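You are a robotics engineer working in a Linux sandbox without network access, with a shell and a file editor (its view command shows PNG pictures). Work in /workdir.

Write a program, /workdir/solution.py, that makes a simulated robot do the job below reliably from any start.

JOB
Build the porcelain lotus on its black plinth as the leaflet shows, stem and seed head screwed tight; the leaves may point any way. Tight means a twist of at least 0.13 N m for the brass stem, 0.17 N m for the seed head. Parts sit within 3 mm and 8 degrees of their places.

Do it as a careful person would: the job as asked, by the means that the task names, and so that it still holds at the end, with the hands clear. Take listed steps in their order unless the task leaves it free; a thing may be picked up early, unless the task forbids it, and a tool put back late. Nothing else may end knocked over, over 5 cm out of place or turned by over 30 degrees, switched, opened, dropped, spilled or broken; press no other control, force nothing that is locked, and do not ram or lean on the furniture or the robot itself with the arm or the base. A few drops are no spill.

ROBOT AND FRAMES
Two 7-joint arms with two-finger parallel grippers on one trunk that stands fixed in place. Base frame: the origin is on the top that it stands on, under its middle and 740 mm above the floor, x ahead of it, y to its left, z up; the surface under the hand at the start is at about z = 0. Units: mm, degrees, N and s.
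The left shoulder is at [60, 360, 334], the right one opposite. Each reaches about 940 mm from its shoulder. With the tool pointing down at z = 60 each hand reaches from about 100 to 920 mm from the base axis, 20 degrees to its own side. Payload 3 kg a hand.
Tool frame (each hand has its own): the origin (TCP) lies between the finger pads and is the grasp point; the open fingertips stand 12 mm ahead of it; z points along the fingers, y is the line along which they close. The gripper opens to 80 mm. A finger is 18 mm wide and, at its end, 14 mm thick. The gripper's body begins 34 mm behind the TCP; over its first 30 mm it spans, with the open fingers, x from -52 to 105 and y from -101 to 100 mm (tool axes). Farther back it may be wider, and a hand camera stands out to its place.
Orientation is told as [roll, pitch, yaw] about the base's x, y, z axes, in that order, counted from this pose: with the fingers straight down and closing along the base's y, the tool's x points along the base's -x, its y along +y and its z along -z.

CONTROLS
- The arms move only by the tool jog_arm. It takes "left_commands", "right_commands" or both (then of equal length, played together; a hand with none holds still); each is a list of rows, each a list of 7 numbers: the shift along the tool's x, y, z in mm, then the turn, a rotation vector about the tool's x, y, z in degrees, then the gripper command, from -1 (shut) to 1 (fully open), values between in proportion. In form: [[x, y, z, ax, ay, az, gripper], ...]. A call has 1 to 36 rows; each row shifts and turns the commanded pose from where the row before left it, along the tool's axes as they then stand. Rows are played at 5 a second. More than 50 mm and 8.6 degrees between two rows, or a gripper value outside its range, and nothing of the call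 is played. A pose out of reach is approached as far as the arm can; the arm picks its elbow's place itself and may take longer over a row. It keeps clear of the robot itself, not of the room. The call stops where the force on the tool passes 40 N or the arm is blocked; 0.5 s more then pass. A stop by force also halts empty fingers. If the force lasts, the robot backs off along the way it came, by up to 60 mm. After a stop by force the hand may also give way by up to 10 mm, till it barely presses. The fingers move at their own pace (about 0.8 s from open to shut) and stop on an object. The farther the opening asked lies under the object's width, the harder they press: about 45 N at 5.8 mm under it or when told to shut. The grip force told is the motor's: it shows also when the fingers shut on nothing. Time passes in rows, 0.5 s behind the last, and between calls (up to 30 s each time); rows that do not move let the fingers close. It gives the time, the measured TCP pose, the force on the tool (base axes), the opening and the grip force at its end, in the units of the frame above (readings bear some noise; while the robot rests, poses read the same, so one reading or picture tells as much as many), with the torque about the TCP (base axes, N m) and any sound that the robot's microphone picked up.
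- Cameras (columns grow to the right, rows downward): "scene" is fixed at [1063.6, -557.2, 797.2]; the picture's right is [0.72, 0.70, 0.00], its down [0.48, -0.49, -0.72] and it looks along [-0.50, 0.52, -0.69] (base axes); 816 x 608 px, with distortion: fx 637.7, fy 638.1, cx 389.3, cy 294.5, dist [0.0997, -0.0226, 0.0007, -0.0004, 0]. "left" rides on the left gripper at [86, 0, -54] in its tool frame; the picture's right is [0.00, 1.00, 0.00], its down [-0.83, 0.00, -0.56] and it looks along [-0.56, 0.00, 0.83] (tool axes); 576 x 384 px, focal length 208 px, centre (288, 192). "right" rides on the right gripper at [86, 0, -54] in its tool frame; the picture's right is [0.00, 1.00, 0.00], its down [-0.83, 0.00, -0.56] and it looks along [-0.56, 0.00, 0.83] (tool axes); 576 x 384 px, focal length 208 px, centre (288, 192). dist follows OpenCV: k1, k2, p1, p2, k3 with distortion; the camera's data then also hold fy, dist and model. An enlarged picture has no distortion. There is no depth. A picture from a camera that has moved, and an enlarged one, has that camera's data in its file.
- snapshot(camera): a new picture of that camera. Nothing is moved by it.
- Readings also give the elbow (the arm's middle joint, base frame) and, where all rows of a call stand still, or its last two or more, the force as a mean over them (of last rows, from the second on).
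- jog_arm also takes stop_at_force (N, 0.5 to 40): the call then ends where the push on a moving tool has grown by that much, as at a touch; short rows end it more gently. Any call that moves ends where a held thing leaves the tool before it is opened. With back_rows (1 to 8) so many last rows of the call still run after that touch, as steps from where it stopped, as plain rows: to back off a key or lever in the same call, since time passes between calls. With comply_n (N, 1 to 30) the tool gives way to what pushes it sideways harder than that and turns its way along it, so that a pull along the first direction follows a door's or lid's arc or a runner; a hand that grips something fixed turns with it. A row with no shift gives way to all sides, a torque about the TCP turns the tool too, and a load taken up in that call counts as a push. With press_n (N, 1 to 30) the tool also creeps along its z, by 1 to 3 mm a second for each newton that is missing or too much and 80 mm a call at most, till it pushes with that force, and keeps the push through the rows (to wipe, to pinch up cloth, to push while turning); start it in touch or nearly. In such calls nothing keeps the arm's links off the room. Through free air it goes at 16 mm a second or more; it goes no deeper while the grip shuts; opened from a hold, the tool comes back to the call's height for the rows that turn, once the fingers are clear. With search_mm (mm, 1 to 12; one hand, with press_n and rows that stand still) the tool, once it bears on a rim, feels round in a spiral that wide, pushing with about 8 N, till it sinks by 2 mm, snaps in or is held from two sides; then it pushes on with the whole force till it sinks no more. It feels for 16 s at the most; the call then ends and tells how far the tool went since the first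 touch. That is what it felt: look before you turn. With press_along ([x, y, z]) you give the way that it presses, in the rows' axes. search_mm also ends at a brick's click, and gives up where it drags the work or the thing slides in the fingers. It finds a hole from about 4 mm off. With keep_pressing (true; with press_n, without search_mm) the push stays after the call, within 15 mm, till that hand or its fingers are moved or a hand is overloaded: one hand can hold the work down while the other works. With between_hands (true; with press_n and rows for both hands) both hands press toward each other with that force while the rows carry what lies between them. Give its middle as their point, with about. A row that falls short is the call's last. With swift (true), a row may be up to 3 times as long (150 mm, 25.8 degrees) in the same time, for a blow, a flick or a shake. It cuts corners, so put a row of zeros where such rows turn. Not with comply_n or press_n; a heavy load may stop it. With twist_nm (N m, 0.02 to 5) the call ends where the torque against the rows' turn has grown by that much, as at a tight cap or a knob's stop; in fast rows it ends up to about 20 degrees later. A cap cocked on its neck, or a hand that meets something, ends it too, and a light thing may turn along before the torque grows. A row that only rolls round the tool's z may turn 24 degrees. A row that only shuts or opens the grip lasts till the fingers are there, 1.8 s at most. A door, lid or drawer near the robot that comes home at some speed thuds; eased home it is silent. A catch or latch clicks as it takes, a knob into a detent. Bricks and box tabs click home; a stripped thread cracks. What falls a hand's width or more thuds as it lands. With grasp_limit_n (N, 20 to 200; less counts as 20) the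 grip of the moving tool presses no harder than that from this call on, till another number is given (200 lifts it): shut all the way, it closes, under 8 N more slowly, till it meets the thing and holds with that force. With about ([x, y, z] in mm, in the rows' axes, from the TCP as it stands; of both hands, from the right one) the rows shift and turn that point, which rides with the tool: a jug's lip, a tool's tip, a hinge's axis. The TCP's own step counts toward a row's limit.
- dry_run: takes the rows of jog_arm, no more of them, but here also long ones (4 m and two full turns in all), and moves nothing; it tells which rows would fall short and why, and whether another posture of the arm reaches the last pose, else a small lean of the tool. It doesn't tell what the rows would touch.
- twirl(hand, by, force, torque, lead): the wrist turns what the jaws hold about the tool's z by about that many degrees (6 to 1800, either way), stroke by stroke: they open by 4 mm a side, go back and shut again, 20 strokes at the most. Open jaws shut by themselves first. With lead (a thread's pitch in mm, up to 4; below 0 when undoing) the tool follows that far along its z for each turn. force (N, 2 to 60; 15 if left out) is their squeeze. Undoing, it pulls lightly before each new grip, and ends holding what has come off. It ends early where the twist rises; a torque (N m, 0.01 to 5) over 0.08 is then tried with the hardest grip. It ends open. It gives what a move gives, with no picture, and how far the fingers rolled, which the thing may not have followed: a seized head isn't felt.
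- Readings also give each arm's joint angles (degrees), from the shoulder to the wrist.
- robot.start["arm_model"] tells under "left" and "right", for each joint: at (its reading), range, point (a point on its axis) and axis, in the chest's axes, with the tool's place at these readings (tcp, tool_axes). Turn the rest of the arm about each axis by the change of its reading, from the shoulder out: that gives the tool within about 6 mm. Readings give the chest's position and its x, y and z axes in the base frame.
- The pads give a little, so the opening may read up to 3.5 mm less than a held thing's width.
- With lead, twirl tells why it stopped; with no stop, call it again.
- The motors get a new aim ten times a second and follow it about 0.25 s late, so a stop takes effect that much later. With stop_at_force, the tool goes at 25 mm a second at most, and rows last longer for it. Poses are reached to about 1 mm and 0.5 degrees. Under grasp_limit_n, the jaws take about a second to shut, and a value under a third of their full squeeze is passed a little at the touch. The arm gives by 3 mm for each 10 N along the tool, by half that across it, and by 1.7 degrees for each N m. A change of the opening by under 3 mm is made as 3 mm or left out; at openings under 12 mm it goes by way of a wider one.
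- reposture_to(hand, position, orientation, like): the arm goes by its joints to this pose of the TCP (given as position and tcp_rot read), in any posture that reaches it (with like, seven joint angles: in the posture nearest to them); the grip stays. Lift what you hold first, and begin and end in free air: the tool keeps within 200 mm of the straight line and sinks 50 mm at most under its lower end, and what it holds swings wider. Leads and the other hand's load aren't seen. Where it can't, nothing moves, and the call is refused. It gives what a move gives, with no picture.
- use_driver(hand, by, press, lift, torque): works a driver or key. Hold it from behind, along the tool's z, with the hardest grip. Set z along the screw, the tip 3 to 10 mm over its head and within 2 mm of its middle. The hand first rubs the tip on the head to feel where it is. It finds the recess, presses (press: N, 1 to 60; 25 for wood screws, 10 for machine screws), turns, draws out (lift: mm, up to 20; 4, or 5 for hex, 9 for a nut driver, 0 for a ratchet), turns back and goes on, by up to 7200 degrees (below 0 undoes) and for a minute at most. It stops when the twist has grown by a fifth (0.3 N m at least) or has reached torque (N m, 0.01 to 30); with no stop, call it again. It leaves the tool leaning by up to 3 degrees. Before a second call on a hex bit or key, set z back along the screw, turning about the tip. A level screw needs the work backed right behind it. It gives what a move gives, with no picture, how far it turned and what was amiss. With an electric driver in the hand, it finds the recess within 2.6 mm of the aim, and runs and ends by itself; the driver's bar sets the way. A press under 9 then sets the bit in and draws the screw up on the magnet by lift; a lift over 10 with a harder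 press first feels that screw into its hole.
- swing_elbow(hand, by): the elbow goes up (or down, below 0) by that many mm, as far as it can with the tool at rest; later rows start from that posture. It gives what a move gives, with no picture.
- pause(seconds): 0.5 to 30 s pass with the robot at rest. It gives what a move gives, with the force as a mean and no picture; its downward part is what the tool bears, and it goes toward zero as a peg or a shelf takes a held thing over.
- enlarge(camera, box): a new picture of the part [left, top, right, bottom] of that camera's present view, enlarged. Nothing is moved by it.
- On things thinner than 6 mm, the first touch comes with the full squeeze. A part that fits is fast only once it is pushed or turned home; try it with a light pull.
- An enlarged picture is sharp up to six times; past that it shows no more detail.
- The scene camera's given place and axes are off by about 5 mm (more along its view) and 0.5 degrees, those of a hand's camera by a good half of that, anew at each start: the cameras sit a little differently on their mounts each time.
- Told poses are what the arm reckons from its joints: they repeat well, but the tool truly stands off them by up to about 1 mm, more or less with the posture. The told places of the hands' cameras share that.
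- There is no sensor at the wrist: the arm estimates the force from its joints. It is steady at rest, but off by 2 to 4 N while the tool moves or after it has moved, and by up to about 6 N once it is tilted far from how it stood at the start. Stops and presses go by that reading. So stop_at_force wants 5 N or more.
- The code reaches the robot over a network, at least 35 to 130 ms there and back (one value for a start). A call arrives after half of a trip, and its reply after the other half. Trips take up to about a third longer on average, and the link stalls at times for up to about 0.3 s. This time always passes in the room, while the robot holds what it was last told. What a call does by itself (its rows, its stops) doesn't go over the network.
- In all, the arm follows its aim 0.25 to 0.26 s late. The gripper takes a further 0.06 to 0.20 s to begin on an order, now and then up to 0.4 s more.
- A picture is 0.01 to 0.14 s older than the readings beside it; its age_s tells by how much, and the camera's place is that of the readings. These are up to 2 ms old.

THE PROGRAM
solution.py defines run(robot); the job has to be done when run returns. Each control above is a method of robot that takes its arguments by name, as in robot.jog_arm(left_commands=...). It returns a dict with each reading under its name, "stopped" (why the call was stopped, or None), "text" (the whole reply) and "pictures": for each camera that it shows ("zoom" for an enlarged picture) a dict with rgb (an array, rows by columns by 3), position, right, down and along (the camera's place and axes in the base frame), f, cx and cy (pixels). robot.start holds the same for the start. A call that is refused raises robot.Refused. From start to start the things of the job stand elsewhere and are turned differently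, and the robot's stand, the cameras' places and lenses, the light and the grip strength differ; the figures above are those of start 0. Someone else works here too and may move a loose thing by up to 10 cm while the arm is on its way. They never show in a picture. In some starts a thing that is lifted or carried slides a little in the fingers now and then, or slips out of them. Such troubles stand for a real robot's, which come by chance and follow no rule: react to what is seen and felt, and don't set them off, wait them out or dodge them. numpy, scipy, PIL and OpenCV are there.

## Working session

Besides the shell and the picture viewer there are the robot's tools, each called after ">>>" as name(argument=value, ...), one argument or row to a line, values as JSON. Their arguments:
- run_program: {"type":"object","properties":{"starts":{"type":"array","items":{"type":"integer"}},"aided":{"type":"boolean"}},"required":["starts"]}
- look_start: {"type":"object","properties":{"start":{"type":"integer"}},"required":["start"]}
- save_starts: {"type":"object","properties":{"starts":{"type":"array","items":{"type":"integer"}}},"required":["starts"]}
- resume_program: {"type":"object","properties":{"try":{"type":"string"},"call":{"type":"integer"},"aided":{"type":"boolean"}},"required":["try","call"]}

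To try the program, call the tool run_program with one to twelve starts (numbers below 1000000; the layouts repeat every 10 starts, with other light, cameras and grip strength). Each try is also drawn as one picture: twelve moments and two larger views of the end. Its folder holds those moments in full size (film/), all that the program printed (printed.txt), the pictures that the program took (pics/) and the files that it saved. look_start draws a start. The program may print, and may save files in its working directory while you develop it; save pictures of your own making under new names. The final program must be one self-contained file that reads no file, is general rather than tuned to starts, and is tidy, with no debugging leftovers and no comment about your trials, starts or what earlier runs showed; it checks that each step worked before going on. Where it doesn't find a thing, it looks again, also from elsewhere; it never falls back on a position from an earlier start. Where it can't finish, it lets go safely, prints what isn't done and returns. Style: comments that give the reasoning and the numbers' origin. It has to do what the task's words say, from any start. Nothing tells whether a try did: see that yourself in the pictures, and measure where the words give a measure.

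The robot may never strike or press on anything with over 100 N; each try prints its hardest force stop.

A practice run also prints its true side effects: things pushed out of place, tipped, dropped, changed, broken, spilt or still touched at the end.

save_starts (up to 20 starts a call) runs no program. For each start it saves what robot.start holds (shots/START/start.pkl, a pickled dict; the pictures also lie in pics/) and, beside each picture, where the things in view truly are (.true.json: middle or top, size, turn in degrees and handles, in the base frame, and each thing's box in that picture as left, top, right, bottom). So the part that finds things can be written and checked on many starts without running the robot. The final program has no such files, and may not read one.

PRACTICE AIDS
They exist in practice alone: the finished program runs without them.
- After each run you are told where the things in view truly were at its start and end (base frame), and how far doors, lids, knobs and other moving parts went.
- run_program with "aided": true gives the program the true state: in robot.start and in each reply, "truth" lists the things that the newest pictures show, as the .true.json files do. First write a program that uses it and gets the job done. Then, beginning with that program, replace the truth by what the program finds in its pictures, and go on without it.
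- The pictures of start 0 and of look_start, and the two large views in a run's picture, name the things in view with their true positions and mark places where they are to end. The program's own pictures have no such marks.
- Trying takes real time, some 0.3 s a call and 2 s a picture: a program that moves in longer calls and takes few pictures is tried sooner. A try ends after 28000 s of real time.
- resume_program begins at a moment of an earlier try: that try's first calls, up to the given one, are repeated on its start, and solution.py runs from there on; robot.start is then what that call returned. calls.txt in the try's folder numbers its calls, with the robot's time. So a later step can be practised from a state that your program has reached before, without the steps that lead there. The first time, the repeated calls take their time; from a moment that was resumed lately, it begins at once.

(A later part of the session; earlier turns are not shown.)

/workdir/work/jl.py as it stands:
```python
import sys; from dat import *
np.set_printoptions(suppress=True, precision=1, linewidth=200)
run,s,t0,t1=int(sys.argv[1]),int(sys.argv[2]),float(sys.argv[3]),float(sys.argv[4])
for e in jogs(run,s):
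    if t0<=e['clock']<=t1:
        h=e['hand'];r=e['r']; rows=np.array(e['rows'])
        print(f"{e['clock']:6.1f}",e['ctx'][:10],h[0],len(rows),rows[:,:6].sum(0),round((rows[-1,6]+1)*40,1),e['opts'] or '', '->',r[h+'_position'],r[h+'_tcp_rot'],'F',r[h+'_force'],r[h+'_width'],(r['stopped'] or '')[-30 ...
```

```bash
cd /workdir; for s in 2001 2002 2003 2004 2006 2007; do echo "== $s"; grep -E "CYCLE|Traceback|Error" runs/024_start$s/log.txt | cut -c1-260; done
```

```text
== 2001
[  61.9] CYCLE seed head 0 TRUE [395.0, 226.0, 23.0] yaw 176.0 tilt 0 est tilt 0 | OK pitch 0 dtilt 0 err [-0.1  0.1  0.7]
[ 108.2] CYCLE bead 1 TRUE [490.0, -220.0, 19.0] yaw 90.0 tilt 0 est tilt 0 | the  is no longer where it was | OK pitch 41 dtilt 1 err [ 0.4 -0.5  0.4]
[ 141.9] CYCLE wide ring 0 TRUE [611.0, 232.0, 30.0] yaw 96.0 tilt 0 est tilt 0 | OK pitch -1 dtilt 1 err [ 0.   1.  -0.2]
[ 173.9] CYCLE large leaf 0 TRUE [609.0, -326.0, 17.0] yaw -92.0 tilt 0 est tilt 0 | OK pitch 40 dtilt 1 err [-0.7 -0.8 -0. ]
[ 204.8] CYCLE sepal ring 0 TRUE [382.0, -416.0, 16.0] yaw 93.0 tilt 0 est tilt 0 | OK pitch -0 dtilt 0 err [-0.2  0.3  0.1]
[ 243.5] CYCLE seed head 0 TRUE [424.0, 162.0, 13.0] yaw -124.0 tilt 0 est tilt 0 | OK pitch 0 dtilt 0 err [0.  0.2 0. ]
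[ 276.7] CYCLE bead 0 TRUE [476.0, -213.0, 19.0] yaw 79.0 tilt 0 est tilt 0 | OK pitch 40 dtilt 0 err [0.7 0.2 0.4]
[ 308.7] CYCLE wide ring 0 TRUE [586.0, 171.0, 30.0] yaw 101.0 tilt 0 est tilt 0 | OK pitch -1 dtilt 0 err [ 0.5  0.6 -0.6]
[ 344.0] CYCLE large leaf 0 TRUE [634.0, -407.0, 17.0] yaw -18.0 tilt 0 est tilt 0 | OK pitch 41 dtilt 1 err [0.7 0.  0.4]
[ 379.7] CYCLE sepal ring 0 TRUE [338.0, -310.0, 16.0] yaw -132.0 tilt 0 est tilt 0 | OK pitch -1 dtilt 1 err [ 0.3 -0.4 -0.7]
[ 425.1] CYCLE seed head FAILED TRUE [-15649.0, -9839.0, -60748.0] yaw -168.0 tilt 126 | no  is to be seen
[ 523.5] CYCLE sepal ring FAILED TRUE [572.0, -172.0, 13.0] yaw 15.0 tilt 23 est tilt 23 | the right hand did not get through | the right hand did not get through | the right hand did not get through | the right hand did not get through | the right hand did no
[ 544.8] CYCLE bead 0 TRUE [436.0, -429.0, 9.0] yaw 131.0 tilt 0 est tilt 0 | OK pitch 40 dtilt 2 err [ 0.  -0.5  0.7]
[ 579.4] CYCLE wide ring 0 TRUE [361.0, 167.0, 25.0] yaw -72.0 tilt 20 est tilt 19 | OK pitch 0 dtilt -1 err [-0.1  1.2 -0.8]
[ 616.2] CYCLE large leaf 0 TRUE [671.0, -329.0, 14.0] yaw 114.0 tilt 14 est tilt 14 | OK pitch 34 dtilt 0 err [-0.4  0.9  1.3]
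[ 649.1] CYCLE bead 0 TRUE [372.0, -427.0, 9.0] yaw -163.0 tilt 0 est tilt 0 | OK pitch 41 dtilt 0 err [-0.2 -0.5  0.8]
[ 709.4] CYCLE wide ring 1 TRUE [609.0, 152.0, 25.0] yaw 160.0 tilt 21 est tilt 21 | the  slipped out | OK pitch -2 dtilt 0 err [-1.6  1.7  1. ]
[ 740.7] CYCLE large leaf 0 TRUE [528.0, -464.0, 9.0] yaw 52.0 tilt 9 est tilt 8 | OK pitch 42 dtilt -1 err [ 0.3  0.1 -0.3]
[ 784.8] CYCLE bead 0 TRUE [355.0, -156.0, 9.0] yaw 179.0 tilt 90 est tilt 90 | OK pitch 91 dtilt 0 err [0.2 1.2 0.3]
[ 820.9] CYCLE wide ring 0 TRUE [667.0, 257.0, 30.0] yaw 109.0 tilt 0 est tilt 0 | OK pitch -1 dtilt 1 err [-0.6  0.8 -0.6]
[ 854.6] CYCLE large leaf 0 TRUE [328.0, -382.0, 17.0] yaw 2.0 tilt 0 est tilt 0 | OK pitch 40 dtilt 0 err [0.8 0.5 0.2]
[ 995.4] CYCLE bead FAILED TRUE [411.0, -432.0, 9.0] yaw 107.0 tilt 90 | the right hand did not get through | the right hand did not get through | something is in the way to the  | something is in the way to the  | something is in the way to the 
== 2002
[  73.5] CYCLE seed head 0 TRUE [386.0, 273.0, 23.0] yaw 179.0 tilt 0 est tilt 0 | OK pitch 0 dtilt 1 err [ 0.3 -0.2  0.5]
[ 109.0] CYCLE bead 0 TRUE [555.0, -170.0, 19.0] yaw 90.0 tilt 0 est tilt 0 | OK pitch 40 dtilt 1 err [ 1.8 -1.2  0.3]
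[ 145.7] CYCLE narrow ring 0 TRUE [631.0, 412.0, 26.0] yaw -168.0 tilt 0 est tilt 0 | OK pitch -0 dtilt 1 err [ 1.4 -1.2 -0.6]
[ 177.6] CYCLE large leaf 0 TRUE [608.0, -276.0, 17.0] yaw -92.0 tilt 0 est tilt 0 | OK pitch 40 dtilt 1 err [ 0.5 -2.1  0.6]
[ 212.4] CYCLE wide ring 0 TRUE [601.0, 289.0, 30.0] yaw 99.0 tilt 0 est tilt 0 | OK pitch -2 dtilt 2 err [ 0.4 -0.9  0.3]
[ 250.3] CYCLE seed head 0 TRUE [435.0, 168.0, 13.0] yaw 178.0 tilt 0 est tilt 0 | OK pitch -0 dtilt 0 err [ 0.1 -1.2 -0.2]
[ 285.3] CYCLE bead 0 TRUE [499.0, -380.0, 9.0] yaw 122.0 tilt 0 est tilt 0 | OK pitch 40 dtilt 0 err [-0.2 -1.8  0.9]
[ 320.0] CYCLE narrow ring 0 TRUE [492.0, 513.0, 16.0] yaw 123.0 tilt 0 est tilt 0 | OK pitch -1 dtilt 0 err [ 2.2 -0.3 -0.4]
[ 351.1] CYCLE large leaf 0 TRUE [633.0, -326.0, 17.0] yaw -59.0 tilt 0 est tilt 0 | OK pitch 40 dtilt 0 err [ 0.5 -1.3  0.6]
[ 387.2] CYCLE wide ring 0 TRUE [680.0, 440.0, 25.0] yaw -54.0 tilt 19 est tilt 18 | OK pitch -1 dtilt 2 err [-0.8 -1.   1.3]
[ 418.3] CYCLE seed head 0 TRUE [671.0, 294.0, 13.0] yaw -158.0 tilt 0 est tilt 0 | OK pitch -0 dtilt 1 err [-0.2 -1.2  0.9]
[ 465.0] CYCLE bead 0 TRUE [573.0, -200.0, 19.0] yaw -157.0 tilt 0 est tilt 0 | OK pitch 40 dtilt 0 err [ 1.4 -1.9 -0.5]
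[ 500.9] CYCLE narrow ring 0 TRUE [516.0, 488.0, 19.0] yaw 129.0 tilt 16 est tilt 14 | OK pitch -1 dtilt 0 err [ 2.9 -1.7 -1. ]
[ 538.3] CYCLE large leaf 0 TRUE [277.0, -354.0, 7.0] yaw -57.0 tilt 0 est tilt 0 | OK pitch 40 dtilt 0 err [ 0.7 -1.1  0.4]
[ 580.0] CYCLE wide ring 0 TRUE [576.0, 322.0, 30.0] yaw -67.0 tilt 0 est tilt 0 | OK pitch -1 dtilt 0 err [ 0.3 -1.1 -0.8]
[ 634.3] CYCLE seed head FAILED TRUE [-15655.0, -9799.0, -60752.0] yaw -26.0 tilt 156 | no  is to be seen
[ 657.5] CYCLE bead 0 TRUE [517.0, -386.0, 9.0] yaw -135.0 tilt 0 est tilt 0 | OK pitch 40 dtilt 1 err [-0.1 -2.1  0.9]
[ 694.9] CYCLE narrow ring 0 TRUE [621.0, 481.0, 20.0] yaw 16.0 tilt 18 est tilt 18 | OK pitch -4 dtilt 1 err [-0.1 -1.   1.3]
[ 731.9] CYCLE large leaf 0 TRUE [673.0, -362.0, 14.0] yaw 151.0 tilt 10 est tilt 11 | OK pitch 39 dtilt 0 err [-1.   0.1 -5.5]
[ 770.6] CYCLE wide ring 0 TRUE [513.0, 181.0, 20.0] yaw 94.0 tilt 0 est tilt 0 | OK pitch -2 dtilt 2 err [ 0.3 -0.7 -0.1]
[ 806.0] CYCLE bead 0 TRUE [676.0, -249.0, 9.0] yaw -90.0 tilt 90 est tilt 90 | OK pitch 90 dtilt 0 err [ 1.1 -1.   2. ]
[ 845.4] CYCLE narrow ring 0 TRUE [673.0, 362.0, 23.0] yaw 83.0 tilt 27 est tilt 21 | OK pitch -2 dtilt 1 err [ 0.3 -1.   1.2]
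[ 883.2] CYCLE large leaf 0 TRUE [666.0, -424.0, 7.0] yaw -4.0 tilt 0 est tilt 0 | OK pitch 40 dtilt 0 err [ 1.3 -1.9  0.9]
[ 920.6] CYCLE wide ring 0 TRUE [671.0, 246.0, 27.0] yaw 4.0 tilt 24 est tilt 24 | OK pitch 13 dtilt -1 err [-1.9 -1.7 -0.1]
[ 958.8] CYCLE bead 0 TRUE [416.0, -134.0, 19.0] yaw -97.0 tilt 90 est tilt 90 | OK pitch 91 dtilt 2 err [ 1.  -0.3  1.4]
== 2003
[  65.5] CYCLE seed head 0 TRUE [544.0, 342.0, 23.0] yaw 116.0 tilt 0 est tilt 0 | OK pitch 0 dtilt 0 err [-0.9  0.5  0.2]
[  99.0] CYCLE bead 0 TRUE [587.0, -439.0, 9.0] yaw 1.0 tilt 90 est tilt 90 | OK pitch 90 dtilt 0 err [-1.2 -0.5  1.3]
[ 137.8] CYCLE large leaf 0 TRUE [609.0, -326.0, 17.0] yaw -92.0 tilt 0 est tilt 0 | OK pitch 40 dtilt 1 err [-0.4 -1.6  0.5]
[ 174.4] CYCLE narrow ring 0 TRUE [568.0, 432.0, 17.0] yaw 72.0 tilt 6 est tilt 6 | OK pitch 0 dtilt 0 err [-0.4  0.7 -0.3]
[ 214.1] CYCLE wide ring 0 TRUE [595.0, 225.0, 30.0] yaw 100.0 tilt 0 est tilt 0 | OK pitch -2 dtilt 2 err [-0.2  1.1 -0.3]
[ 357.4] CYCLE seed head FAILED TRUE [398.0, 130.0, 13.0] yaw 124.0 tilt 90 est tilt 90 | the  is no longer where it was | something is in the way to the  | the  is no longer where it was | something is in the way to the  | something is in the way to the 
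[ 378.9] CYCLE narrow ring 0 TRUE [603.0, 411.0, 23.0] yaw -43.0 tilt 24 est tilt 22 | OK pitch 2 dtilt -1 err [-1.1  0.5 -0.2]
[ 415.4] CYCLE wide ring 0 TRUE [677.0, 316.0, 24.0] yaw -55.0 tilt 14 est tilt 0 | OK pitch -15 dtilt 1 err [ 0.7  0.1 -0.7]
[ 549.7] CYCLE bead FAILED TRUE [589.0, -430.0, 9.0] yaw -94.0 tilt 90 est tilt 90 | something is in the way to the  | something is in the way to the  | something is in the way to the  | something is in the way to the  | something is in the way to the 
[ 570.7] CYCLE large leaf 0 TRUE [302.0, -348.0, 10.0] yaw -56.0 tilt 14 est tilt 14 | OK pitch 42 dtilt 1 err [ 0.4 -1.3 -0.5]
[ 613.2] CYCLE narrow ring 0 TRUE [545.0, 409.0, 23.0] yaw -98.0 tilt 26 est tilt 25 | OK pitch -2 dtilt 0 err [-1.4  0.2 -0.2]
[ 649.0] CYCLE wide ring 0 TRUE [587.0, 129.0, 22.0] yaw -83.0 tilt 9 est tilt 8 | OK pitch -1 dtilt -1 err [-0.4  0.8  0.5]
[ 684.1] CYCLE large leaf 0 TRUE [698.0, -334.0, 8.0] yaw 130.0 tilt 7 est tilt 0 | OK pitch 46 dtilt 0 err [-0.6  1.7 -4.7]
[ 722.4] CYCLE narrow ring 0 TRUE [670.0, 332.0, 21.0] yaw -50.0 tilt 23 est tilt 23 | OK pitch -1 dtilt 1 err [-0.6  0.3  0.5]
[ 756.6] CYCLE wide ring 0 TRUE [539.0, 421.0, 24.0] yaw 10.0 tilt 16 est tilt 15 | OK pitch 1 dtilt -1 err [-0.3  0.1 -1.1]
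[ 793.0] CYCLE large leaf 0 TRUE [492.0, -442.0, 14.0] yaw 103.0 tilt 8 est tilt 6 | OK pitch 41 dtilt -0 err [ 0.2  1.1 -4.5]
[ 831.2] CYCLE narrow ring 0 TRUE [620.0, 238.0, 26.0] yaw -64.0 tilt 0 est tilt 0 | OK pitch -1 dtilt 0 err [-0.1  0.1 -0.7]
[ 868.6] CYCLE wide ring 0 TRUE [580.0, 418.0, 24.0] yaw 82.0 tilt 18 est tilt 17 | OK pitch -2 dtilt -1 err [-0.1 -0.1  0.2]
[ 907.7] CYCLE large leaf 0 TRUE [669.0, -423.0, 15.0] yaw 135.0 tilt 11 est tilt 10 | OK pitch 41 dtilt 0 err [-0.3  1.9 -5.4]
[ 948.0] CYCLE narrow ring 0 TRUE [579.0, 111.0, 16.0] yaw -12.0 tilt 0 est tilt 0 | OK pitch -2 dtilt 1 err [-0.1  0.5 -0.1]
== 2004
[  65.9] CYCLE seed head 0 TRUE [402.0, 219.0, 23.0] yaw -177.0 tilt 0 est tilt 0 | OK pitch 0 dtilt 0 err [-0.2 -0.6  0.5]
[  99.4] CYCLE bead 0 TRUE [620.0, -220.0, 19.0] yaw 90.0 tilt 0 est tilt 0 | OK pitch 40 dtilt 0 err [ 1.  -0.6  0.2]
[ 135.8] CYCLE wide ring 0 TRUE [615.0, 249.0, 30.0] yaw 103.0 tilt 0 est tilt 0 | OK pitch -1 dtilt 0 err [-0.2 -0.8 -0.1]
[ 170.0] CYCLE large leaf 0 TRUE [608.0, -327.0, 17.0] yaw -92.0 tilt 0 est tilt 0 | OK pitch 40 dtilt 0 err [ 0.2 -1.9  0. ]
[ 201.7] CYCLE smallest ring 0 TRUE [497.0, 223.0, 22.0] yaw 93.0 tilt 0 est tilt 0 | OK pitch -1 dtilt 0 err [-0.2 -0.6  0.1]
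[ 266.6] CYCLE seed head 1 TRUE [669.0, 155.0, 13.0] yaw 145.0 tilt 90 est tilt 90 | the  is no longer where it was | OK pitch 68 dtilt 0 err [ 0.3 -1.   1.1] | threaded
[ 329.9] CYCLE bead 1 TRUE [592.0, -165.0, 9.0] yaw 155.0 tilt 0 est tilt 0 | the right hand did not get through | OK pitch 40 dtilt 0 err [-0.4  0.8  0.1]
[ 365.6] CYCLE wide ring 0 TRUE [631.0, 250.0, 30.0] yaw 4.0 tilt 0 est tilt 0 | OK pitch -1 dtilt 0 err [ 0.3 -0.6  0. ]
[ 403.0] CYCLE large leaf 0 TRUE [612.0, -436.0, 13.0] yaw 14.0 tilt 21 est tilt 23 | OK pitch 41 dtilt 2 err [ 0.2  0.7 -3.2]
[ 436.8] CYCLE smallest ring 0 TRUE [431.0, 179.0, 22.0] yaw 134.0 tilt 0 est tilt 0 | OK pitch -0 dtilt 0 err [-0.5 -0.1  0.4]
[ 511.2] CYCLE seed head 0 TRUE [509.0, 292.0, 23.0] yaw 1.0 tilt 90 est tilt 90 | OK pitch 68 dtilt 0 err [-1.2  0.9  1.3] | threaded
[ 552.0] CYCLE bead 0 TRUE [636.0, -235.0, 19.0] yaw 95.0 tilt 90 est tilt 90 | OK pitch 90 dtilt 0 err [ 0.6 -0.6  0.3]
[ 594.3] CYCLE wide ring 0 TRUE [629.0, 164.0, 24.0] yaw 138.0 tilt 16 est tilt 15 | OK pitch -0 dtilt -0 err [-0.5  0.3 -0. ]
[ 630.0] CYCLE large leaf 0 TRUE [692.0, -415.0, 7.0] yaw 48.0 tilt 0 est tilt 0 | OK pitch 40 dtilt 0 err [-0.3  0.6  0.6]
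[ 664.5] CYCLE smallest ring 0 TRUE [681.0, 394.0, 17.0] yaw -15.0 tilt 28 est tilt 28 | OK pitch 17 dtilt -2 err [1.3 1.1 1.3]
[ 714.5] CYCLE seed head 0 TRUE [501.0, 181.0, 23.0] yaw -106.0 tilt 90 est tilt 90 | OK pitch -52 dtilt 1 err [ 0.2 -1.2  0.3] | threaded
[ 753.9] CYCLE bead 0 TRUE [689.0, -243.0, 9.0] yaw -37.0 tilt 180 est tilt 0 | OK pitch 40 dtilt -180 err [-1.1 -1.  -0.2]
[ 830.5] CYCLE wide ring 1 TRUE [672.0, 259.0, 30.0] yaw -12.0 tilt 0 est tilt 0 | the  slipped out | OK pitch 13 dtilt -2 err [-0.3  0.4  0.1]
[ 863.5] CYCLE large leaf 0 TRUE [681.0, -369.0, 11.0] yaw 66.0 tilt 9 est tilt 10 | OK pitch 42 dtilt -1 err [0.7 0.5 5.8]
[ 895.5] CYCLE smallest ring 0 TRUE [429.0, 237.0, 22.0] yaw 110.0 tilt 0 est tilt 0 | OK pitch 0 dtilt 0 err [-0.3 -0.  -0. ]
[1034.4] CYCLE seed head FAILED TRUE [613.0, 165.0, 12.0] yaw 40.0 tilt 71 est tilt 71 | something is in the way to the  | something is in the way to the  | something is in the way to the  | something is in the way to the  | something is in the way to the 
== 2006
[  62.2] CYCLE seed head 0 TRUE [409.0, 275.0, 23.0] yaw -179.0 tilt 0 est tilt 0 | OK pitch 0 dtilt 1 err [-0.5  0.1 -0.2]
[  93.8] CYCLE bead 0 TRUE [555.0, -170.0, 19.0] yaw 90.0 tilt 0 est tilt 0 | OK pitch 40 dtilt 1 err [ 1.  -1.3 -0. ]
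[ 140.5] CYCLE wide ring 1 TRUE [624.0, 299.0, 30.0] yaw 101.0 tilt 0 est tilt 0 | the  is no longer where it was | OK pitch -1 dtilt 1 err [-1.   0.8  0.7]
[ 198.7] CYCLE widest ring 1 TRUE [351.0, 420.0, 29.0] yaw -151.0 tilt 21 est tilt 21 | the left hand did not get through: | OK pitch 14 dtilt -1 err [-0.7 -0.5  0.4]
[ 230.4] CYCLE large leaf 0 TRUE [608.0, -277.0, 17.0] yaw -92.0 tilt 0 est tilt 0 | OK pitch 40 dtilt 1 err [-1.1 -1.6  0.4]
[ 306.9] CYCLE seed head 2 TRUE [530.0, 177.0, 13.0] yaw -125.0 tilt 0 est tilt 0 | something is in the way to the  | something is in the way to the  | OK pitch 0 dtilt 0 err [-0.3  0.7 -0.3]
[ 341.7] CYCLE bead 0 TRUE [518.0, -415.0, 9.0] yaw -51.0 tilt 90 est tilt 90 | OK pitch 91 dtilt 0 err [0.4 0.4 0.8]
[ 373.3] CYCLE wide ring 0 TRUE [662.0, 219.0, 25.0] yaw 179.0 tilt 19 est tilt 19 | OK pitch 1 dtilt 0 err [-0.3  1.2 -0.7]
[ 412.2] CYCLE widest ring 0 TRUE [346.0, 420.0, 28.0] yaw -143.0 tilt 17 est tilt 17 | OK pitch 13 dtilt -2 err [-0.7 -0.1 -0. ]
[ 443.1] CYCLE large leaf 0 TRUE [617.0, -415.0, 10.0] yaw 72.0 tilt 4 est tilt 0 | OK pitch 44 dtilt 1 err [ 0.2  1.2 -2.4]
[ 508.9] CYCLE seed head 0 TRUE [460.0, 521.0, 12.0] yaw -176.0 tilt 71 est tilt 71 | OK pitch 68 dtilt 0 err [-0.5 -0.3  0.3] | threaded
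[ 541.2] CYCLE bead 0 TRUE [495.0, -383.0, 9.0] yaw -51.0 tilt 180 est tilt 0 | OK pitch 41 dtilt -180 err [-0.6 -1.9 -0.1]
[ 574.5] CYCLE wide ring 0 TRUE [668.0, 236.0, 30.0] yaw 61.0 tilt 0 est tilt 0 | OK pitch -2 dtilt 2 err [ -2.2   0.2 225. ]
[ 604.6] CYCLE widest ring 0 TRUE [369.0, 361.0, 32.0] yaw -120.0 tilt 0 est tilt 0 | OK pitch -1 dtilt 1 err [ -0.5   0.5 225.2]
[ 642.0] CYCLE large leaf 0 TRUE [267.0, -345.0, 7.0] yaw 54.0 tilt 0 est tilt 0 | OK pitch 40 dtilt 0 err [ -0.5   1.6 239.1]
[ 727.6] CYCLE seed head FAILED TRUE [513.0, 470.0, 23.0] yaw -81.0 tilt 90 est tilt 90 | the left hand did not get through: | the left hand did not get through: | the left hand did not get through: | the left hand did not get through: | the left hand did not 
[ 783.0] CYCLE bead FAILED TRUE [669.0, -321.0, 20.0] yaw 45.0 tilt 180 | the left hand did not get through: | the left hand did not get through: | the left hand did not get through: | the left hand did not get through: | the left hand did not get through:
[ 838.7] CYCLE large leaf FAILED TRUE [267.0, -345.0, 7.0] yaw 54.0 tilt 0 | the left hand did not get through: | the left hand did not get through: | the left hand did not get through: | the left hand did not get through: | the left hand did not get through:
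[ 894.6] CYCLE wide ring FAILED TRUE [668.0, 236.0, 30.0] yaw 61.0 tilt 0 | the left hand did not get through: | the left hand did not get through: | the left hand did not get through: | the left hand did not get through: | the left hand did not get through:
[ 950.1] CYCLE widest ring FAILED TRUE [369.0, 361.0, 32.0] yaw -120.0 tilt 0 | the left hand did not get through: | the left hand did not get through: | the left hand did not get through: | the left hand did not get through: | the left hand did not get throug
== 2007
[  71.1] CYCLE seed head 0 TRUE [346.0, 299.0, 23.0] yaw 57.0 tilt 0 est tilt 0 | OK pitch 1 dtilt 1 err [0.3 0.5 0.6]
[ 106.3] CYCLE bead 0 TRUE [490.0, -220.0, 19.0] yaw 90.0 tilt 0 est tilt 0 | OK pitch 40 dtilt 0 err [ 0.7 -0.7  0.4]
[ 137.9] CYCLE small leaf 0 TRUE [512.0, -321.0, 17.0] yaw -86.0 tilt 0 est tilt 0 | OK pitch 40 dtilt 0 err [-0.  -1.5 -0.2]
[ 196.6] CYCLE narrow ring 1 TRUE [595.0, 366.0, 26.0] yaw -59.0 tilt 0 est tilt 0 | the  is no longer where it was | OK pitch -1 dtilt 0 err [-0.7  0.1  0.1]
[ 228.9] CYCLE large leaf 0 TRUE [608.0, -327.0, 17.0] yaw -92.0 tilt 0 est tilt 0 | OK pitch 41 dtilt 0 err [ 0.3 -1.   0.5]
[ 284.1] CYCLE seed head FAILED TRUE [293.0, 401.0, 12.0] yaw -113.0 tilt 71 est tilt 71 | the  is out of reach | the  is out of reach | the  is out of reach | the  is out of reach | the  is out of reach
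[ 305.6] CYCLE narrow ring 0 TRUE [624.0, 399.0, 26.0] yaw 23.0 tilt 0 est tilt 0 | OK pitch -1 dtilt 1 err [-0.6 -0.1  0.4]
[ 336.5] CYCLE large leaf 0 TRUE [655.0, -396.0, 17.0] yaw -35.0 tilt 18 est tilt 19 | OK pitch 41 dtilt 1 err [ 1.9 -1.6 11.6]
[ 415.2] CYCLE bead FAILED TRUE [324.0, -474.0, 9.0] yaw 86.0 tilt 90 est tilt 90 | the right hand did not get through | the  is out of reach | the  is out of reach | the  is out of reach | the  is out of reach
[ 438.7] CYCLE small leaf 0 TRUE [627.0, -123.0, 7.0] yaw 154.0 tilt 0 est tilt 12 | OK pitch 39 dtilt 11 err [  50.9 -255.8  236.7]
[ 478.2] CYCLE narrow ring 0 TRUE [462.0, 125.0, 16.0] yaw 49.0 tilt 0 est tilt 0 | OK pitch 1 dtilt 1 err [ 1.1  0.5 -0.9]
[ 512.0] CYCLE large leaf 0 TRUE [555.0, -414.0, 17.0] yaw 113.0 tilt 0 est tilt 0 | OK pitch 40 dtilt 0 err [-0.2  1.7  0.3]
[ 544.3] CYCLE small leaf 0 TRUE [627.0, -123.0, 7.0] yaw 154.0 tilt 0 est tilt 0 | OK pitch 40 dtilt 1 err [ -11.3 -287.   237.3]
[ 583.2] CYCLE narrow ring 0 TRUE [434.0, 144.0, 21.0] yaw 22.0 tilt 19 est tilt 18 | OK pitch -2 dtilt 2 err [-0.6  1.1 -0.1]
[ 616.5] CYCLE large leaf 0 TRUE [309.0, -400.0, 14.0] yaw -13.0 tilt 7 est tilt 7 | OK pitch 40 dtilt 1 err [ 1.3 -0.5 -5.2]
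[ 652.2] CYCLE small leaf 0 TRUE [627.0, -123.0, 7.0] yaw 154.0 tilt 0 est tilt 6 | OK pitch 43 dtilt 8 err [  20.1 -209.1  232.1]
[ 690.5] CYCLE narrow ring 0 TRUE [508.0, 342.0, 26.0] yaw -32.0 tilt 0 est tilt 0 | OK pitch 0 dtilt 0 err [ 0.8  0.6 -0.3]
[ 723.5] CYCLE large leaf 0 TRUE [528.0, -384.0, 17.0] yaw -108.0 tilt 0 est tilt 0 | OK pitch 41 dtilt 0 err [ 0.2 -1.1 -0.2]
[ 762.4] CYCLE small leaf 0 TRUE [627.0, -123.0, 7.0] yaw 154.0 tilt 0 est tilt 12 | OK pitch 39 dtilt 11 err [  54.  -206.8  236.2]
[ 795.1] CYCLE narrow ring 0 TRUE [674.0, 379.0, 20.0] yaw 54.0 tilt 19 est tilt 17 | OK pitch -2 dtilt 1 err [-0.6  0.6  0.1]
[ 826.4] CYCLE large leaf 0 TRUE [498.0, -207.0, 17.0] yaw 72.0 tilt 0 est tilt 0 | OK pitch 41 dtilt 1 err [0.2 0.8 0.3]
[ 859.0] CYCLE small leaf 0 TRUE [627.0, -123.0, 7.0] yaw 154.0 tilt 0 est tilt 0 | OK pitch 38 dtilt 2 err [ -10.  -311.6  235.8]
[ 894.2] CYCLE narrow ring 0 TRUE [477.0, 183.0, 26.0] yaw -5.0 tilt 0 est tilt 0 | OK pitch -0 dtilt -0 err [ 0.8  0.2 -0.7]
[ 989.7] CYCLE large leaf 0 TRUE [651.0, -239.0, 17.0] yaw 113.0 tilt 0 est tilt 0 | OK pitch 41 dtilt 0 err [-1.6  0.9 -0.2]
```

```bash
cd /workdir/work; sed -n '/\[ 64[0-9]/,/\[ 70[0-9]/p' ../runs/024_start2006/log.txt | cut -c1-230 | head -40; python3 jl.py 24 2006 655 690 | cut -c1-240 | head -30
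```

```text
[ 642.0]     picked large leaf [-10.5   -0.07  12.73] ax [ 36.68   0.23 -44.02] yaw 0.6 w 16.5 36.5
[ 642.0]   #145 look_in_hand 0.70 leaf's hub [ 239.21 -381.01  239.1 ] ax [-0.14 -0.14 57.3 ] yaw 53.4 TRUE [267.0, -345.0, 7.0] yaw 54.0 tilt 0
[ 642.0]     held large leaf [-10.46  -0.06  12.19] ax [ 36.86   0.23 -43.87] yaw 0.6 w 16.5
[ 642.0] CYCLE large leaf 0 TRUE [267.0, -345.0, 7.0] yaw 54.0 tilt 0 est tilt 0 | OK pitch 40 dtilt 0 err [ -0.5   1.6 239.1]
[ 653.4] == 15 seed head
[ 658.6]   #148 fit_plinth 0.73 plinth [470.61  39.2    0.  ] ax [ 0.   0.  57.3] yaw -0.2 TRUE [470.0, 40.0, 21.0] yaw 90.0 tilt 0
[ 658.6]   #148 fit_plinth 0.72 plinth [470.6  39.4   0. ] ax [ 0.   0.  57.3] yaw -0.2 TRUE [470.0, 40.0, 21.0] yaw 90.0 tilt 0
[ 658.6]   #148 fit_plinth 0.73 plinth [470.61  39.2    0.  ] ax [ 0.   0.  57.3] yaw -0.2 TRUE [470.0, 40.0, 21.0] yaw 90.0 tilt 0
[ 663.5]   #150 recognise seed head at [512.   470.01  20.  ] 0.53 seed head [526.08 471.52  23.4 ] ax [-56.69  -8.31  -0.  ] yaw -146.5 TRUE [513.0, 470.0, 23.0] yaw -81.0 tilt 90
[ 663.5]   grasp left [504.31 468.33  26.4 ] -172 [-0. 40.  0.] out [0. 0. 0.]
[ 670.8]    jog line_up left  [] ['left hand out of reach, approached as far as the arm can: row 3 (row 3: joint 6 at its end'] [466.3, 462.9, 176.0] [-1.0, -0.6, 0.8] 40.0
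[ 671.6]    jog line_up left  [] ['left hand out of reach, approached as far as the arm can: row 1 (row 1: joint 6 at its end'] [466.1, 462.8, 175.0] [-0.7, -0.9, 0.4] 40.0
[ 672.3]    jog line_up left  [] ['left hand out of reach, approached as far as the arm can: row 1 (row 1: joint 6 at its end'] [466.0, 462.9, 173.8] [-0.4, -1.3, 0.3] 40.0
[ 672.3] SETBACK in line_up the left hand did not get through: None
[ 674.3]    jog let_go left  [] ['left hand out of reach, approached as far as the arm can: row 2 (row 2: joint 4 at its end'] [453.1, 461.2, 190.8] [-0.6, -1.5, -0.8] 48.1
[ 675.1]    jog let_go left  [] ['left hand out of reach, approached as far as the arm can: row 1 (row 1: the arm would meet'] [451.1, 460.7, 192.9] [0.1, -0.9, -0.8] 48.1
[ 676.0]    jog let_go left  [] ['left hand out of reach, approached as far as the arm can: row 1 (row 1: the arm would meet'] [447.0, 459.5, 197.8] [0.5, -0.8, -1.0] 48.1
[ 676.0] SETBACK in let_go the left hand did not get through: None
[ 677.7]    jog let_go left  [] ['left hand out of reach, approached as far as the arm can: row 1 (row 1: the arm would meet'] [447.0, 459.6, 197.8] [0.4, -0.8, -1.0] 55.9
[ 678.4]    jog let_go left  [] ['left hand out of reach, approached as far as the arm can: row 1 (row 1: the arm would meet'] [447.0, 459.6, 197.8] [0.4, -0.8, -1.0] 55.9
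[ 679.1]    jog let_go left  [] ['left hand out of reach, approached as far as the arm can: row 1 (row 1: the arm would meet'] [447.0, 459.6, 197.8] [0.4, -0.8, -1.0] 55.9
[ 679.1] SETBACK in let_go the left hand did not get through: None
[ 681.0]    jog let_go left  [] ['left hand out of reach, approached as far as the arm can: row 1 (row 1: the arm would meet'] [447.0, 459.6, 197.7] [0.4, -0.8, -1.0] 64.0
[ 681.7]    jog let_go left  [] ['left hand out of reach, approached as far as the arm can: row 1 (row 1: the arm would meet'] [447.0, 459.6, 197.7] [0.4, -0.7, -1.0] 64.0
[ 682.5]    jog let_go left  [] ['left hand out of reach, approached as far as the arm can: row 1 (row 1: the arm would meet'] [447.0, 459.6, 197.7] [0.4, -0.8, -1.0] 64.0
[ 682.5] SETBACK in let_go the left hand did not get through: None
[ 683.7]    jog find left  [] ['left hand out of reach, approached as far as the arm can: row 1 (row 1: the arm would meet'] [447.0, 459.6, 197.7] [0.4, -0.7, -1.0] 79.9
[ 684.4]    jog find left  [] ['left hand out of reach, approached as far as the arm can: row 1 (row 1: the arm would meet'] [447.0, 459.6, 197.7] [0.4, -0.8, -1.0] 79.9
[ 685.2]    jog find left  [] ['left hand out of reach, approached as far as the arm can: row 1 (row 1: the arm would meet'] [447.0, 459.6, 197.7] [0.4, -0.8, -1.0] 79.9
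[ 685.2] SETBACK in find the left hand did not get through: None
[ 686.7]    jog let_go left  [] ['left hand out of reach, approached as far as the arm can: row 1 (row 1: the arm would meet'] [447.0, 459.6, 197.7] [0.4, -0.7, -1.0] 79.9
[ 687.4]    jog let_go left  [] ['left hand out of reach, approached as far as the arm can: row 1 (row 1: the arm would meet'] [447.0, 459.6, 197.7] [0.4, -0.8, -0.9] 79.9
[ 688.1]    jog let_go left  [] ['left hand out of reach, approached as far as the arm can: row 1 (row 1: the arm would meet'] [447.0, 459.6, 197.7] [0.4, -0.7, -1.0] 79.9
[ 688.1] SETBACK in let_go the left hand did not get through: None
[ 689.7]    jog let_go left  [] ['left hand out of reach, approached as far as the arm can: row 1 (row 1: the arm would meet'] [447.0, 459.6, 197.7] [0.5, -0.8, -0.9] 79.9
[ 690.4]    jog let_go left  [] ['left hand out of reach, approached as far as the arm can: row 1 (row 1: the arm would meet'] [447.0, 459.6, 197.7] [0.4, -0.7, -1.0] 79.9
[ 691.2]    jog let_go left  [] ['left hand out of reach, approached as far as the arm can: row 1 (row 1: the arm would meet'] [447.0, 459.6, 197.7] [0.4, -0.7, -1.0] 79.9
[ 691.2] SETBACK in let_go the left hand did not get through: None
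[ 692.6]    jog let_go left  [] ['left hand out of reach, approached as far as the arm can: row 1 (row 1: the arm would meet'] [447.0, 459.6, 197.7] [0.5, -0.7, -1.0] 79.9
[ 693.4]    jog let_go left  [] ['left hand out of reach, approached as far as the arm can: row 1 (row 1: the arm would meet'] [447.0, 459.6, 197.7] [0.4, -0.7, -1.0] 79.9
 658.6 find r 23 [  40.3    7.  -131.4  -90.1  -18.4  151.4] 80.0  -> [559.4, -330.0, 388.0] [0.2, 21.8, 0.2] F [-0.9, -2.3, -0.1] 79.9 
 661.7 find l 4 [-11.1  70.5 123.   -0.1  -2.1  -0.4] 80.0  -> [523.8, 399.6, 267.7] [-0.1, 20.0, 0.0] F [0.0, -0.8, 0.0] 79.9 
 663.5 find l 4 [ -0.3 140.1  -0.3   0.1   0.    0.1] 80.0  -> [524.7, 539.9, 269.1] [-0.1, 20.0, 0.0] F [0.7, -0.7, -0.6] 79.9 
 669.7 line_up l 22 [-44.1 -45.4 -13.9 -85.3  19.8 148.1] 40.0  -> [466.6, 462.4, 254.6] [0.1, 39.8, -171.8] F [-0.5, -0.3, 0.4] 40.0 
 670.8 line_up l 6 [-117.1   -0.5  139.6    0.2    0.2   -0.1] 40.0  -> [466.3, 462.9, 176.0] [0.2, 39.8, -171.6] F [-1.0, -0.6, 0.8] 40.0 
 671.6 line_up l 3 [-66.6  -0.   79.4   0.2   0.2   0. ] 40.0  -> [466.1, 462.8, 175.0] [0.2, 39.8, -171.6] F [-0.7, -0.9, 0.4] 40.0 
 672.3 line_up l 3 [-65.8  -0.1  78.8   0.2   0.2   0. ] 40.0  -> [466.0, 462.9, 173.8] [0.2, 39.8, -171.6] F [-0.4, -1.3, 0.3] 40.0 
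 673.2 let_go l 1 [0. 0. 0. 0. 0. 0.] 48.0  -> [466.7, 462.8, 173.7] [0.2, 39.8, -171.6] F [-0.3, -1.6, 0.2] 48.1 
 674.3 let_go l 2 [  0.   0. -40.  -0.  -0.  -0.] 48.0  -> [453.1, 461.2, 190.8] [0.1, 39.8, -171.6] F [-0.6, -1.5, -0.8] 48.1 
 675.1 let_go l 1 [ -0.4   0.3 -18.1  -0.1  -0.    0. ] 48.0  -> [451.1, 460.7, 192.9] [0.1, 39.7, -171.6] F [0.1, -0.9, -0.8] 48.1 
 676.0 let_go l 1 [ -0.2   0.1 -15.2  -0.1   0.1   0. ] 48.0  -> [447.0, 459.5, 197.8] [0.1, 39.8, -171.7] F [0.5, -0.8, -1.0] 48.1 
 676.9 let_go l 1 [0. 0. 0. 0. 0. 0.] 56.1  -> [447.0, 459.6, 197.8] [0.1, 39.8, -171.7] F [0.4, -0.8, -1.0] 55.9 
 677.7 let_go l 2 [ -0.   0. -40.   0.   0.  -0.] 56.1  -> [447.0, 459.6, 197.8] [0.1, 39.8, -171.7] F [0.4, -0.8, -1.0] 55.9 
 678.4 let_go l 2 [ -0.   0. -40.   0.   0.  -0.] 56.1  -> [447.0, 459.6, 197.8] [0.1, 39.8, -171.7] F [0.4, -0.8, -1.0] 55.9 
 679.1 let_go l 2 [ -0.   0. -40.   0.   0.  -0.] 56.1  -> [447.0, 459.6, 197.8] [0.1, 39.8, -171.7] F [0.4, -0.8, -1.0] 55.9 
 680.2 let_go l 1 [0. 0. 0. 0. 0. 0.] 63.9  -> [447.0, 459.6, 197.7] [0.1, 39.8, -171.7] F [0.4, -0.7, -1.0] 64.0 
 681.0 let_go l 2 [ -0.   0. -40.   0.   0.  -0.] 63.9  -> [447.0, 459.6, 197.7] [0.1, 39.8, -171.7] F [0.4, -0.8, -1.0] 64.0 
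 681.7 let_go l 2 [ -0.   0. -40.   0.   0.  -0.] 63.9  -> [447.0, 459.6, 197.7] [0.1, 39.8, -171.7] F [0.4, -0.7, -1.0] 64.0 
 682.5 let_go l 2 [ -0.   0. -40.   0.   0.  -0.] 63.9  -> [447.0, 459.6, 197.7] [0.1, 39.8, -171.7] F [0.4, -0.8, -1.0] 64.0 
 683.7 find l 22 [  20.2   74.4 -200.1   87.9  -17.7 -146.8] 80.0  -> [447.0, 459.6, 197.7] [0.1, 39.8, -171.7] F [0.4, -0.7, -1.0] 79.9 
 684.4 find l 22 [  20.2   74.4 -200.1   87.9  -17.7 -146.8] 80.0  -> [447.0, 459.6, 197.7] [0.1, 39.8, -171.7] F [0.4, -0.8, -1.0] 79.9 
 685.2 find l 22 [  20.2   74.4 -200.1   87.9  -17.7 -146.8] 80.0  -> [447.0, 459.6, 197.7] [0.1, 39.8, -171.7] F [0.4, -0.8, -1.0] 79.9 
 685.9 let_go l 1 [0. 0. 0. 0. 0. 0.] 80.0  -> [447.0, 459.6, 197.7] [0.1, 39.8, -171.7] F [0.4, -0.8, -1.0] 79.9 
 686.7 let_go l 2 [ -0.   0. -40.   0.   0.  -0.] 80.0  -> [447.0, 459.6, 197.7] [0.1, 39.8, -171.7] F [0.4, -0.7, -1.0] 79.9 
 687.4 let_go l 2 [ -0.   0. -40.   0.   0.  -0.] 80.0  -> [447.0, 459.6, 197.7] [0.1, 39.8, -171.7] F [0.4, -0.8, -0.9] 79.9 
 688.1 let_go l 2 [ -0.   0. -40.   0.   0.  -0.] 80.0  -> [447.0, 459.6, 197.7] [0.1, 39.8, -171.7] F [0.4, -0.7, -1.0] 79.9 
 688.9 let_go l 1 [0. 0. 0. 0. 0. 0.] 80.0  -> [447.0, 459.6, 197.7] [0.1, 39.8, -171.7] F [0.4, -0.8, -0.9] 79.9 
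 689.7 let_go l 2 [ -0.   0. -40.   0.   0.  -0.] 80.0  -> [447.0, 459.6, 197.7] [0.1, 39.8, -171.7] F [0.5, -0.8, -0.9] 79.9 
```

```bash
cd /workdir/work; for s in 2001 2002 2004 2006 2007; do echo == $s; grep -n "SETBACK.*get through" ../runs/024_start$s/log.txt | head -8 | cut -c1-160; done; sed -n '/\[ 42[5-9]/,/\[ 46[0-9]/p' ../runs/024_start2001/log.txt | cut -c1-230 | head -30
```

```text
== 2001
153:[ 437.6] SETBACK in line_up the right hand did not get through: stopped in row 2 (right hand): the arm was blocked (forearm on something outside); the comma
162:[ 457.2] SETBACK in line_up the right hand did not get through: stopped in row 2 (right hand): the arm was blocked (forearm on something outside); the comma
171:[ 475.9] SETBACK in line_up the right hand did not get through: stopped in row 2 (right hand): the arm was blocked (forearm on something outside); the comma
180:[ 496.0] SETBACK in line_up the right hand did not get through: stopped in row 2 (right hand): the arm was blocked (forearm on something outside); the comma
189:[ 516.3] SETBACK in line_up the right hand did not get through: stopped in row 2 (right hand): the arm was blocked (forearm on something outside); the comma
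313:[ 867.6] SETBACK in put_back the right hand did not get through: None
317:[ 870.1] SETBACK in put_back the right hand did not get through: None
321:[ 872.5] SETBACK in put_back the right hand did not get through: None
== 2002
148:[ 428.9] SETBACK in let_go the left hand did not get through: None
153:[ 432.4] SETBACK in let_go the left hand did not get through: None
157:[ 436.0] SETBACK in let_go the left hand did not get through: None
161:[ 439.5] SETBACK in let_go the left hand did not get through: None
== 2004
112:[ 299.1] SETBACK in pick_up the right hand did not get through: stopped in row 1 (right hand): the arm was blocked (forearm on something outside); the comma
261:[ 768.3] SETBACK in let_go the right hand did not get through: None
266:[ 771.6] SETBACK in let_go the right hand did not get through: None
270:[ 775.1] SETBACK in let_go the right hand did not get through: None
274:[ 778.4] SETBACK in let_go the right hand did not get through: None
== 2006
69:[ 165.8] SETBACK in line_up the left hand did not get through: None
244:[ 672.3] SETBACK in line_up the left hand did not get through: None
248:[ 676.0] SETBACK in let_go the left hand did not get through: None
252:[ 679.1] SETBACK in let_go the left hand did not get through: None
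256:[ 682.5] SETBACK in let_go the left hand did not get through: None
260:[ 685.2] SETBACK in find the left hand did not get through: None
264:[ 688.1] SETBACK in let_go the left hand did not get through: None
268:[ 691.2] SETBACK in let_go the left hand did not get through: None
== 2007
144:[ 368.4] SETBACK in pick_up the right hand did not get through: None
[ 425.1] CYCLE seed head FAILED TRUE [-15649.0, -9839.0, -60748.0] yaw -168.0 tilt 126 | no  is to be seen
[ 425.1] == 11 sepal ring
[ 425.1]   #102 fit_plinth 0.74 plinth [470.89  -9.07   0.  ] ax [ 0.   0.  57.3] yaw -0.5 TRUE [470.0, -10.0, 21.0] yaw 90.0 tilt 0
[ 425.1]   #102 fit_plinth 0.74 plinth [470.89  -9.08   0.  ] ax [ 0.   0.  57.3] yaw -0.5 TRUE [470.0, -10.0, 21.0] yaw 90.0 tilt 0
[ 425.1]   #102 fit_plinth 0.74 plinth [470.89  -9.07   0.  ] ax [ 0.   0.  57.3] yaw -0.5 TRUE [470.0, -10.0, 21.0] yaw 90.0 tilt 0
[ 429.9]   #104 recognise sepal ring at [ 568.   -176.16   20.  ] 0.78 sepal ring [ 569.45 -175.57    9.45] ax [ 1.51 22.05 52.86] yaw 16.0 TRUE [572.0, -172.0, 13.0] yaw 15.0 tilt 23
[ 429.9]   grasp right [ 569.91 -168.84   25.59] 0 [-22.64   1.55   0.  ] out [0. 0. 0.]
[ 435.7]    jog line_up right stopped in row 5 (right hand): the arm was blocked (forearm  [] [] [573.0, -144.9, 94.3] [0.5, -0.3, 1.6] 25.7
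[ 436.6]    jog line_up right stopped in row 2 (right hand): the arm was blocked (forearm  [] [] [575.1, -143.7, 92.8] [0.1, 0.6, 1.1] 25.7
[ 437.6]    jog line_up right stopped in row 2 (right hand): the arm was blocked (forearm  [] [] [576.1, -142.6, 91.3] [0.1, -0.3, 2.1] 25.7
[ 437.6] SETBACK in line_up the right hand did not get through: stopped in row 2 (right hand): the arm was blocked (forearm on something outside); the commanded pose is now the measured one
[ 442.6]   #107 fit_plinth 0.74 plinth [471.    -9.13   0.  ] ax [ 0.   0.  57.3] yaw -0.4 TRUE [470.0, -10.0, 21.0] yaw 90.0 tilt 0
[ 442.6]   #107 fit_plinth 0.74 plinth [471.    -9.13   0.  ] ax [ 0.   0.  57.3] yaw -0.4 TRUE [470.0, -10.0, 21.0] yaw 90.0 tilt 0
[ 442.6]   #107 fit_plinth 0.74 plinth [471.    -9.13   0.  ] ax [ 0.   0.  57.3] yaw -0.4 TRUE [470.0, -10.0, 21.0] yaw 90.0 tilt 0
[ 448.3]   #109 recognise sepal ring at [ 568.   -174.36   20.  ] 0.78 sepal ring [ 569.51 -175.73    9.28] ax [ 1.52 22.06 52.86] yaw 16.0 TRUE [572.0, -172.0, 13.0] yaw 15.0 tilt 23
[ 448.3]   grasp right [ 569.97 -169.     25.43] 70 [-6.28 21.82  0.  ] out [0. 0. 0.]
[ 455.4]    jog line_up right stopped in row 5 (right hand): the arm was blocked; the comm [] [] [572.3, -143.4, 100.0] [-0.5, -0.1, 0.8] 25.7
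[ 456.3]    jog line_up right stopped in row 2 (right hand): the arm was blocked (forearm  [] [] [573.8, -142.0, 99.5] [-1.1, -1.7, 1.6] 25.7
[ 457.2]    jog line_up right stopped in row 2 (right hand): the arm was blocked (forearm  [] [] [576.6, -140.2, 98.3] [-1.2, -1.7, 1.2] 25.7
[ 457.2] SETBACK in line_up the right hand did not get through: stopped in row 2 (right hand): the arm was blocked (forearm on something outside); the commanded pose is now the measured one
[ 462.8]   #112 fit_plinth 0.73 plinth [471.    -9.08   0.  ] ax [ 0.   0.  57.3] yaw -0.4 TRUE [470.0, -10.0, 21.0] yaw 90.0 tilt 0
```

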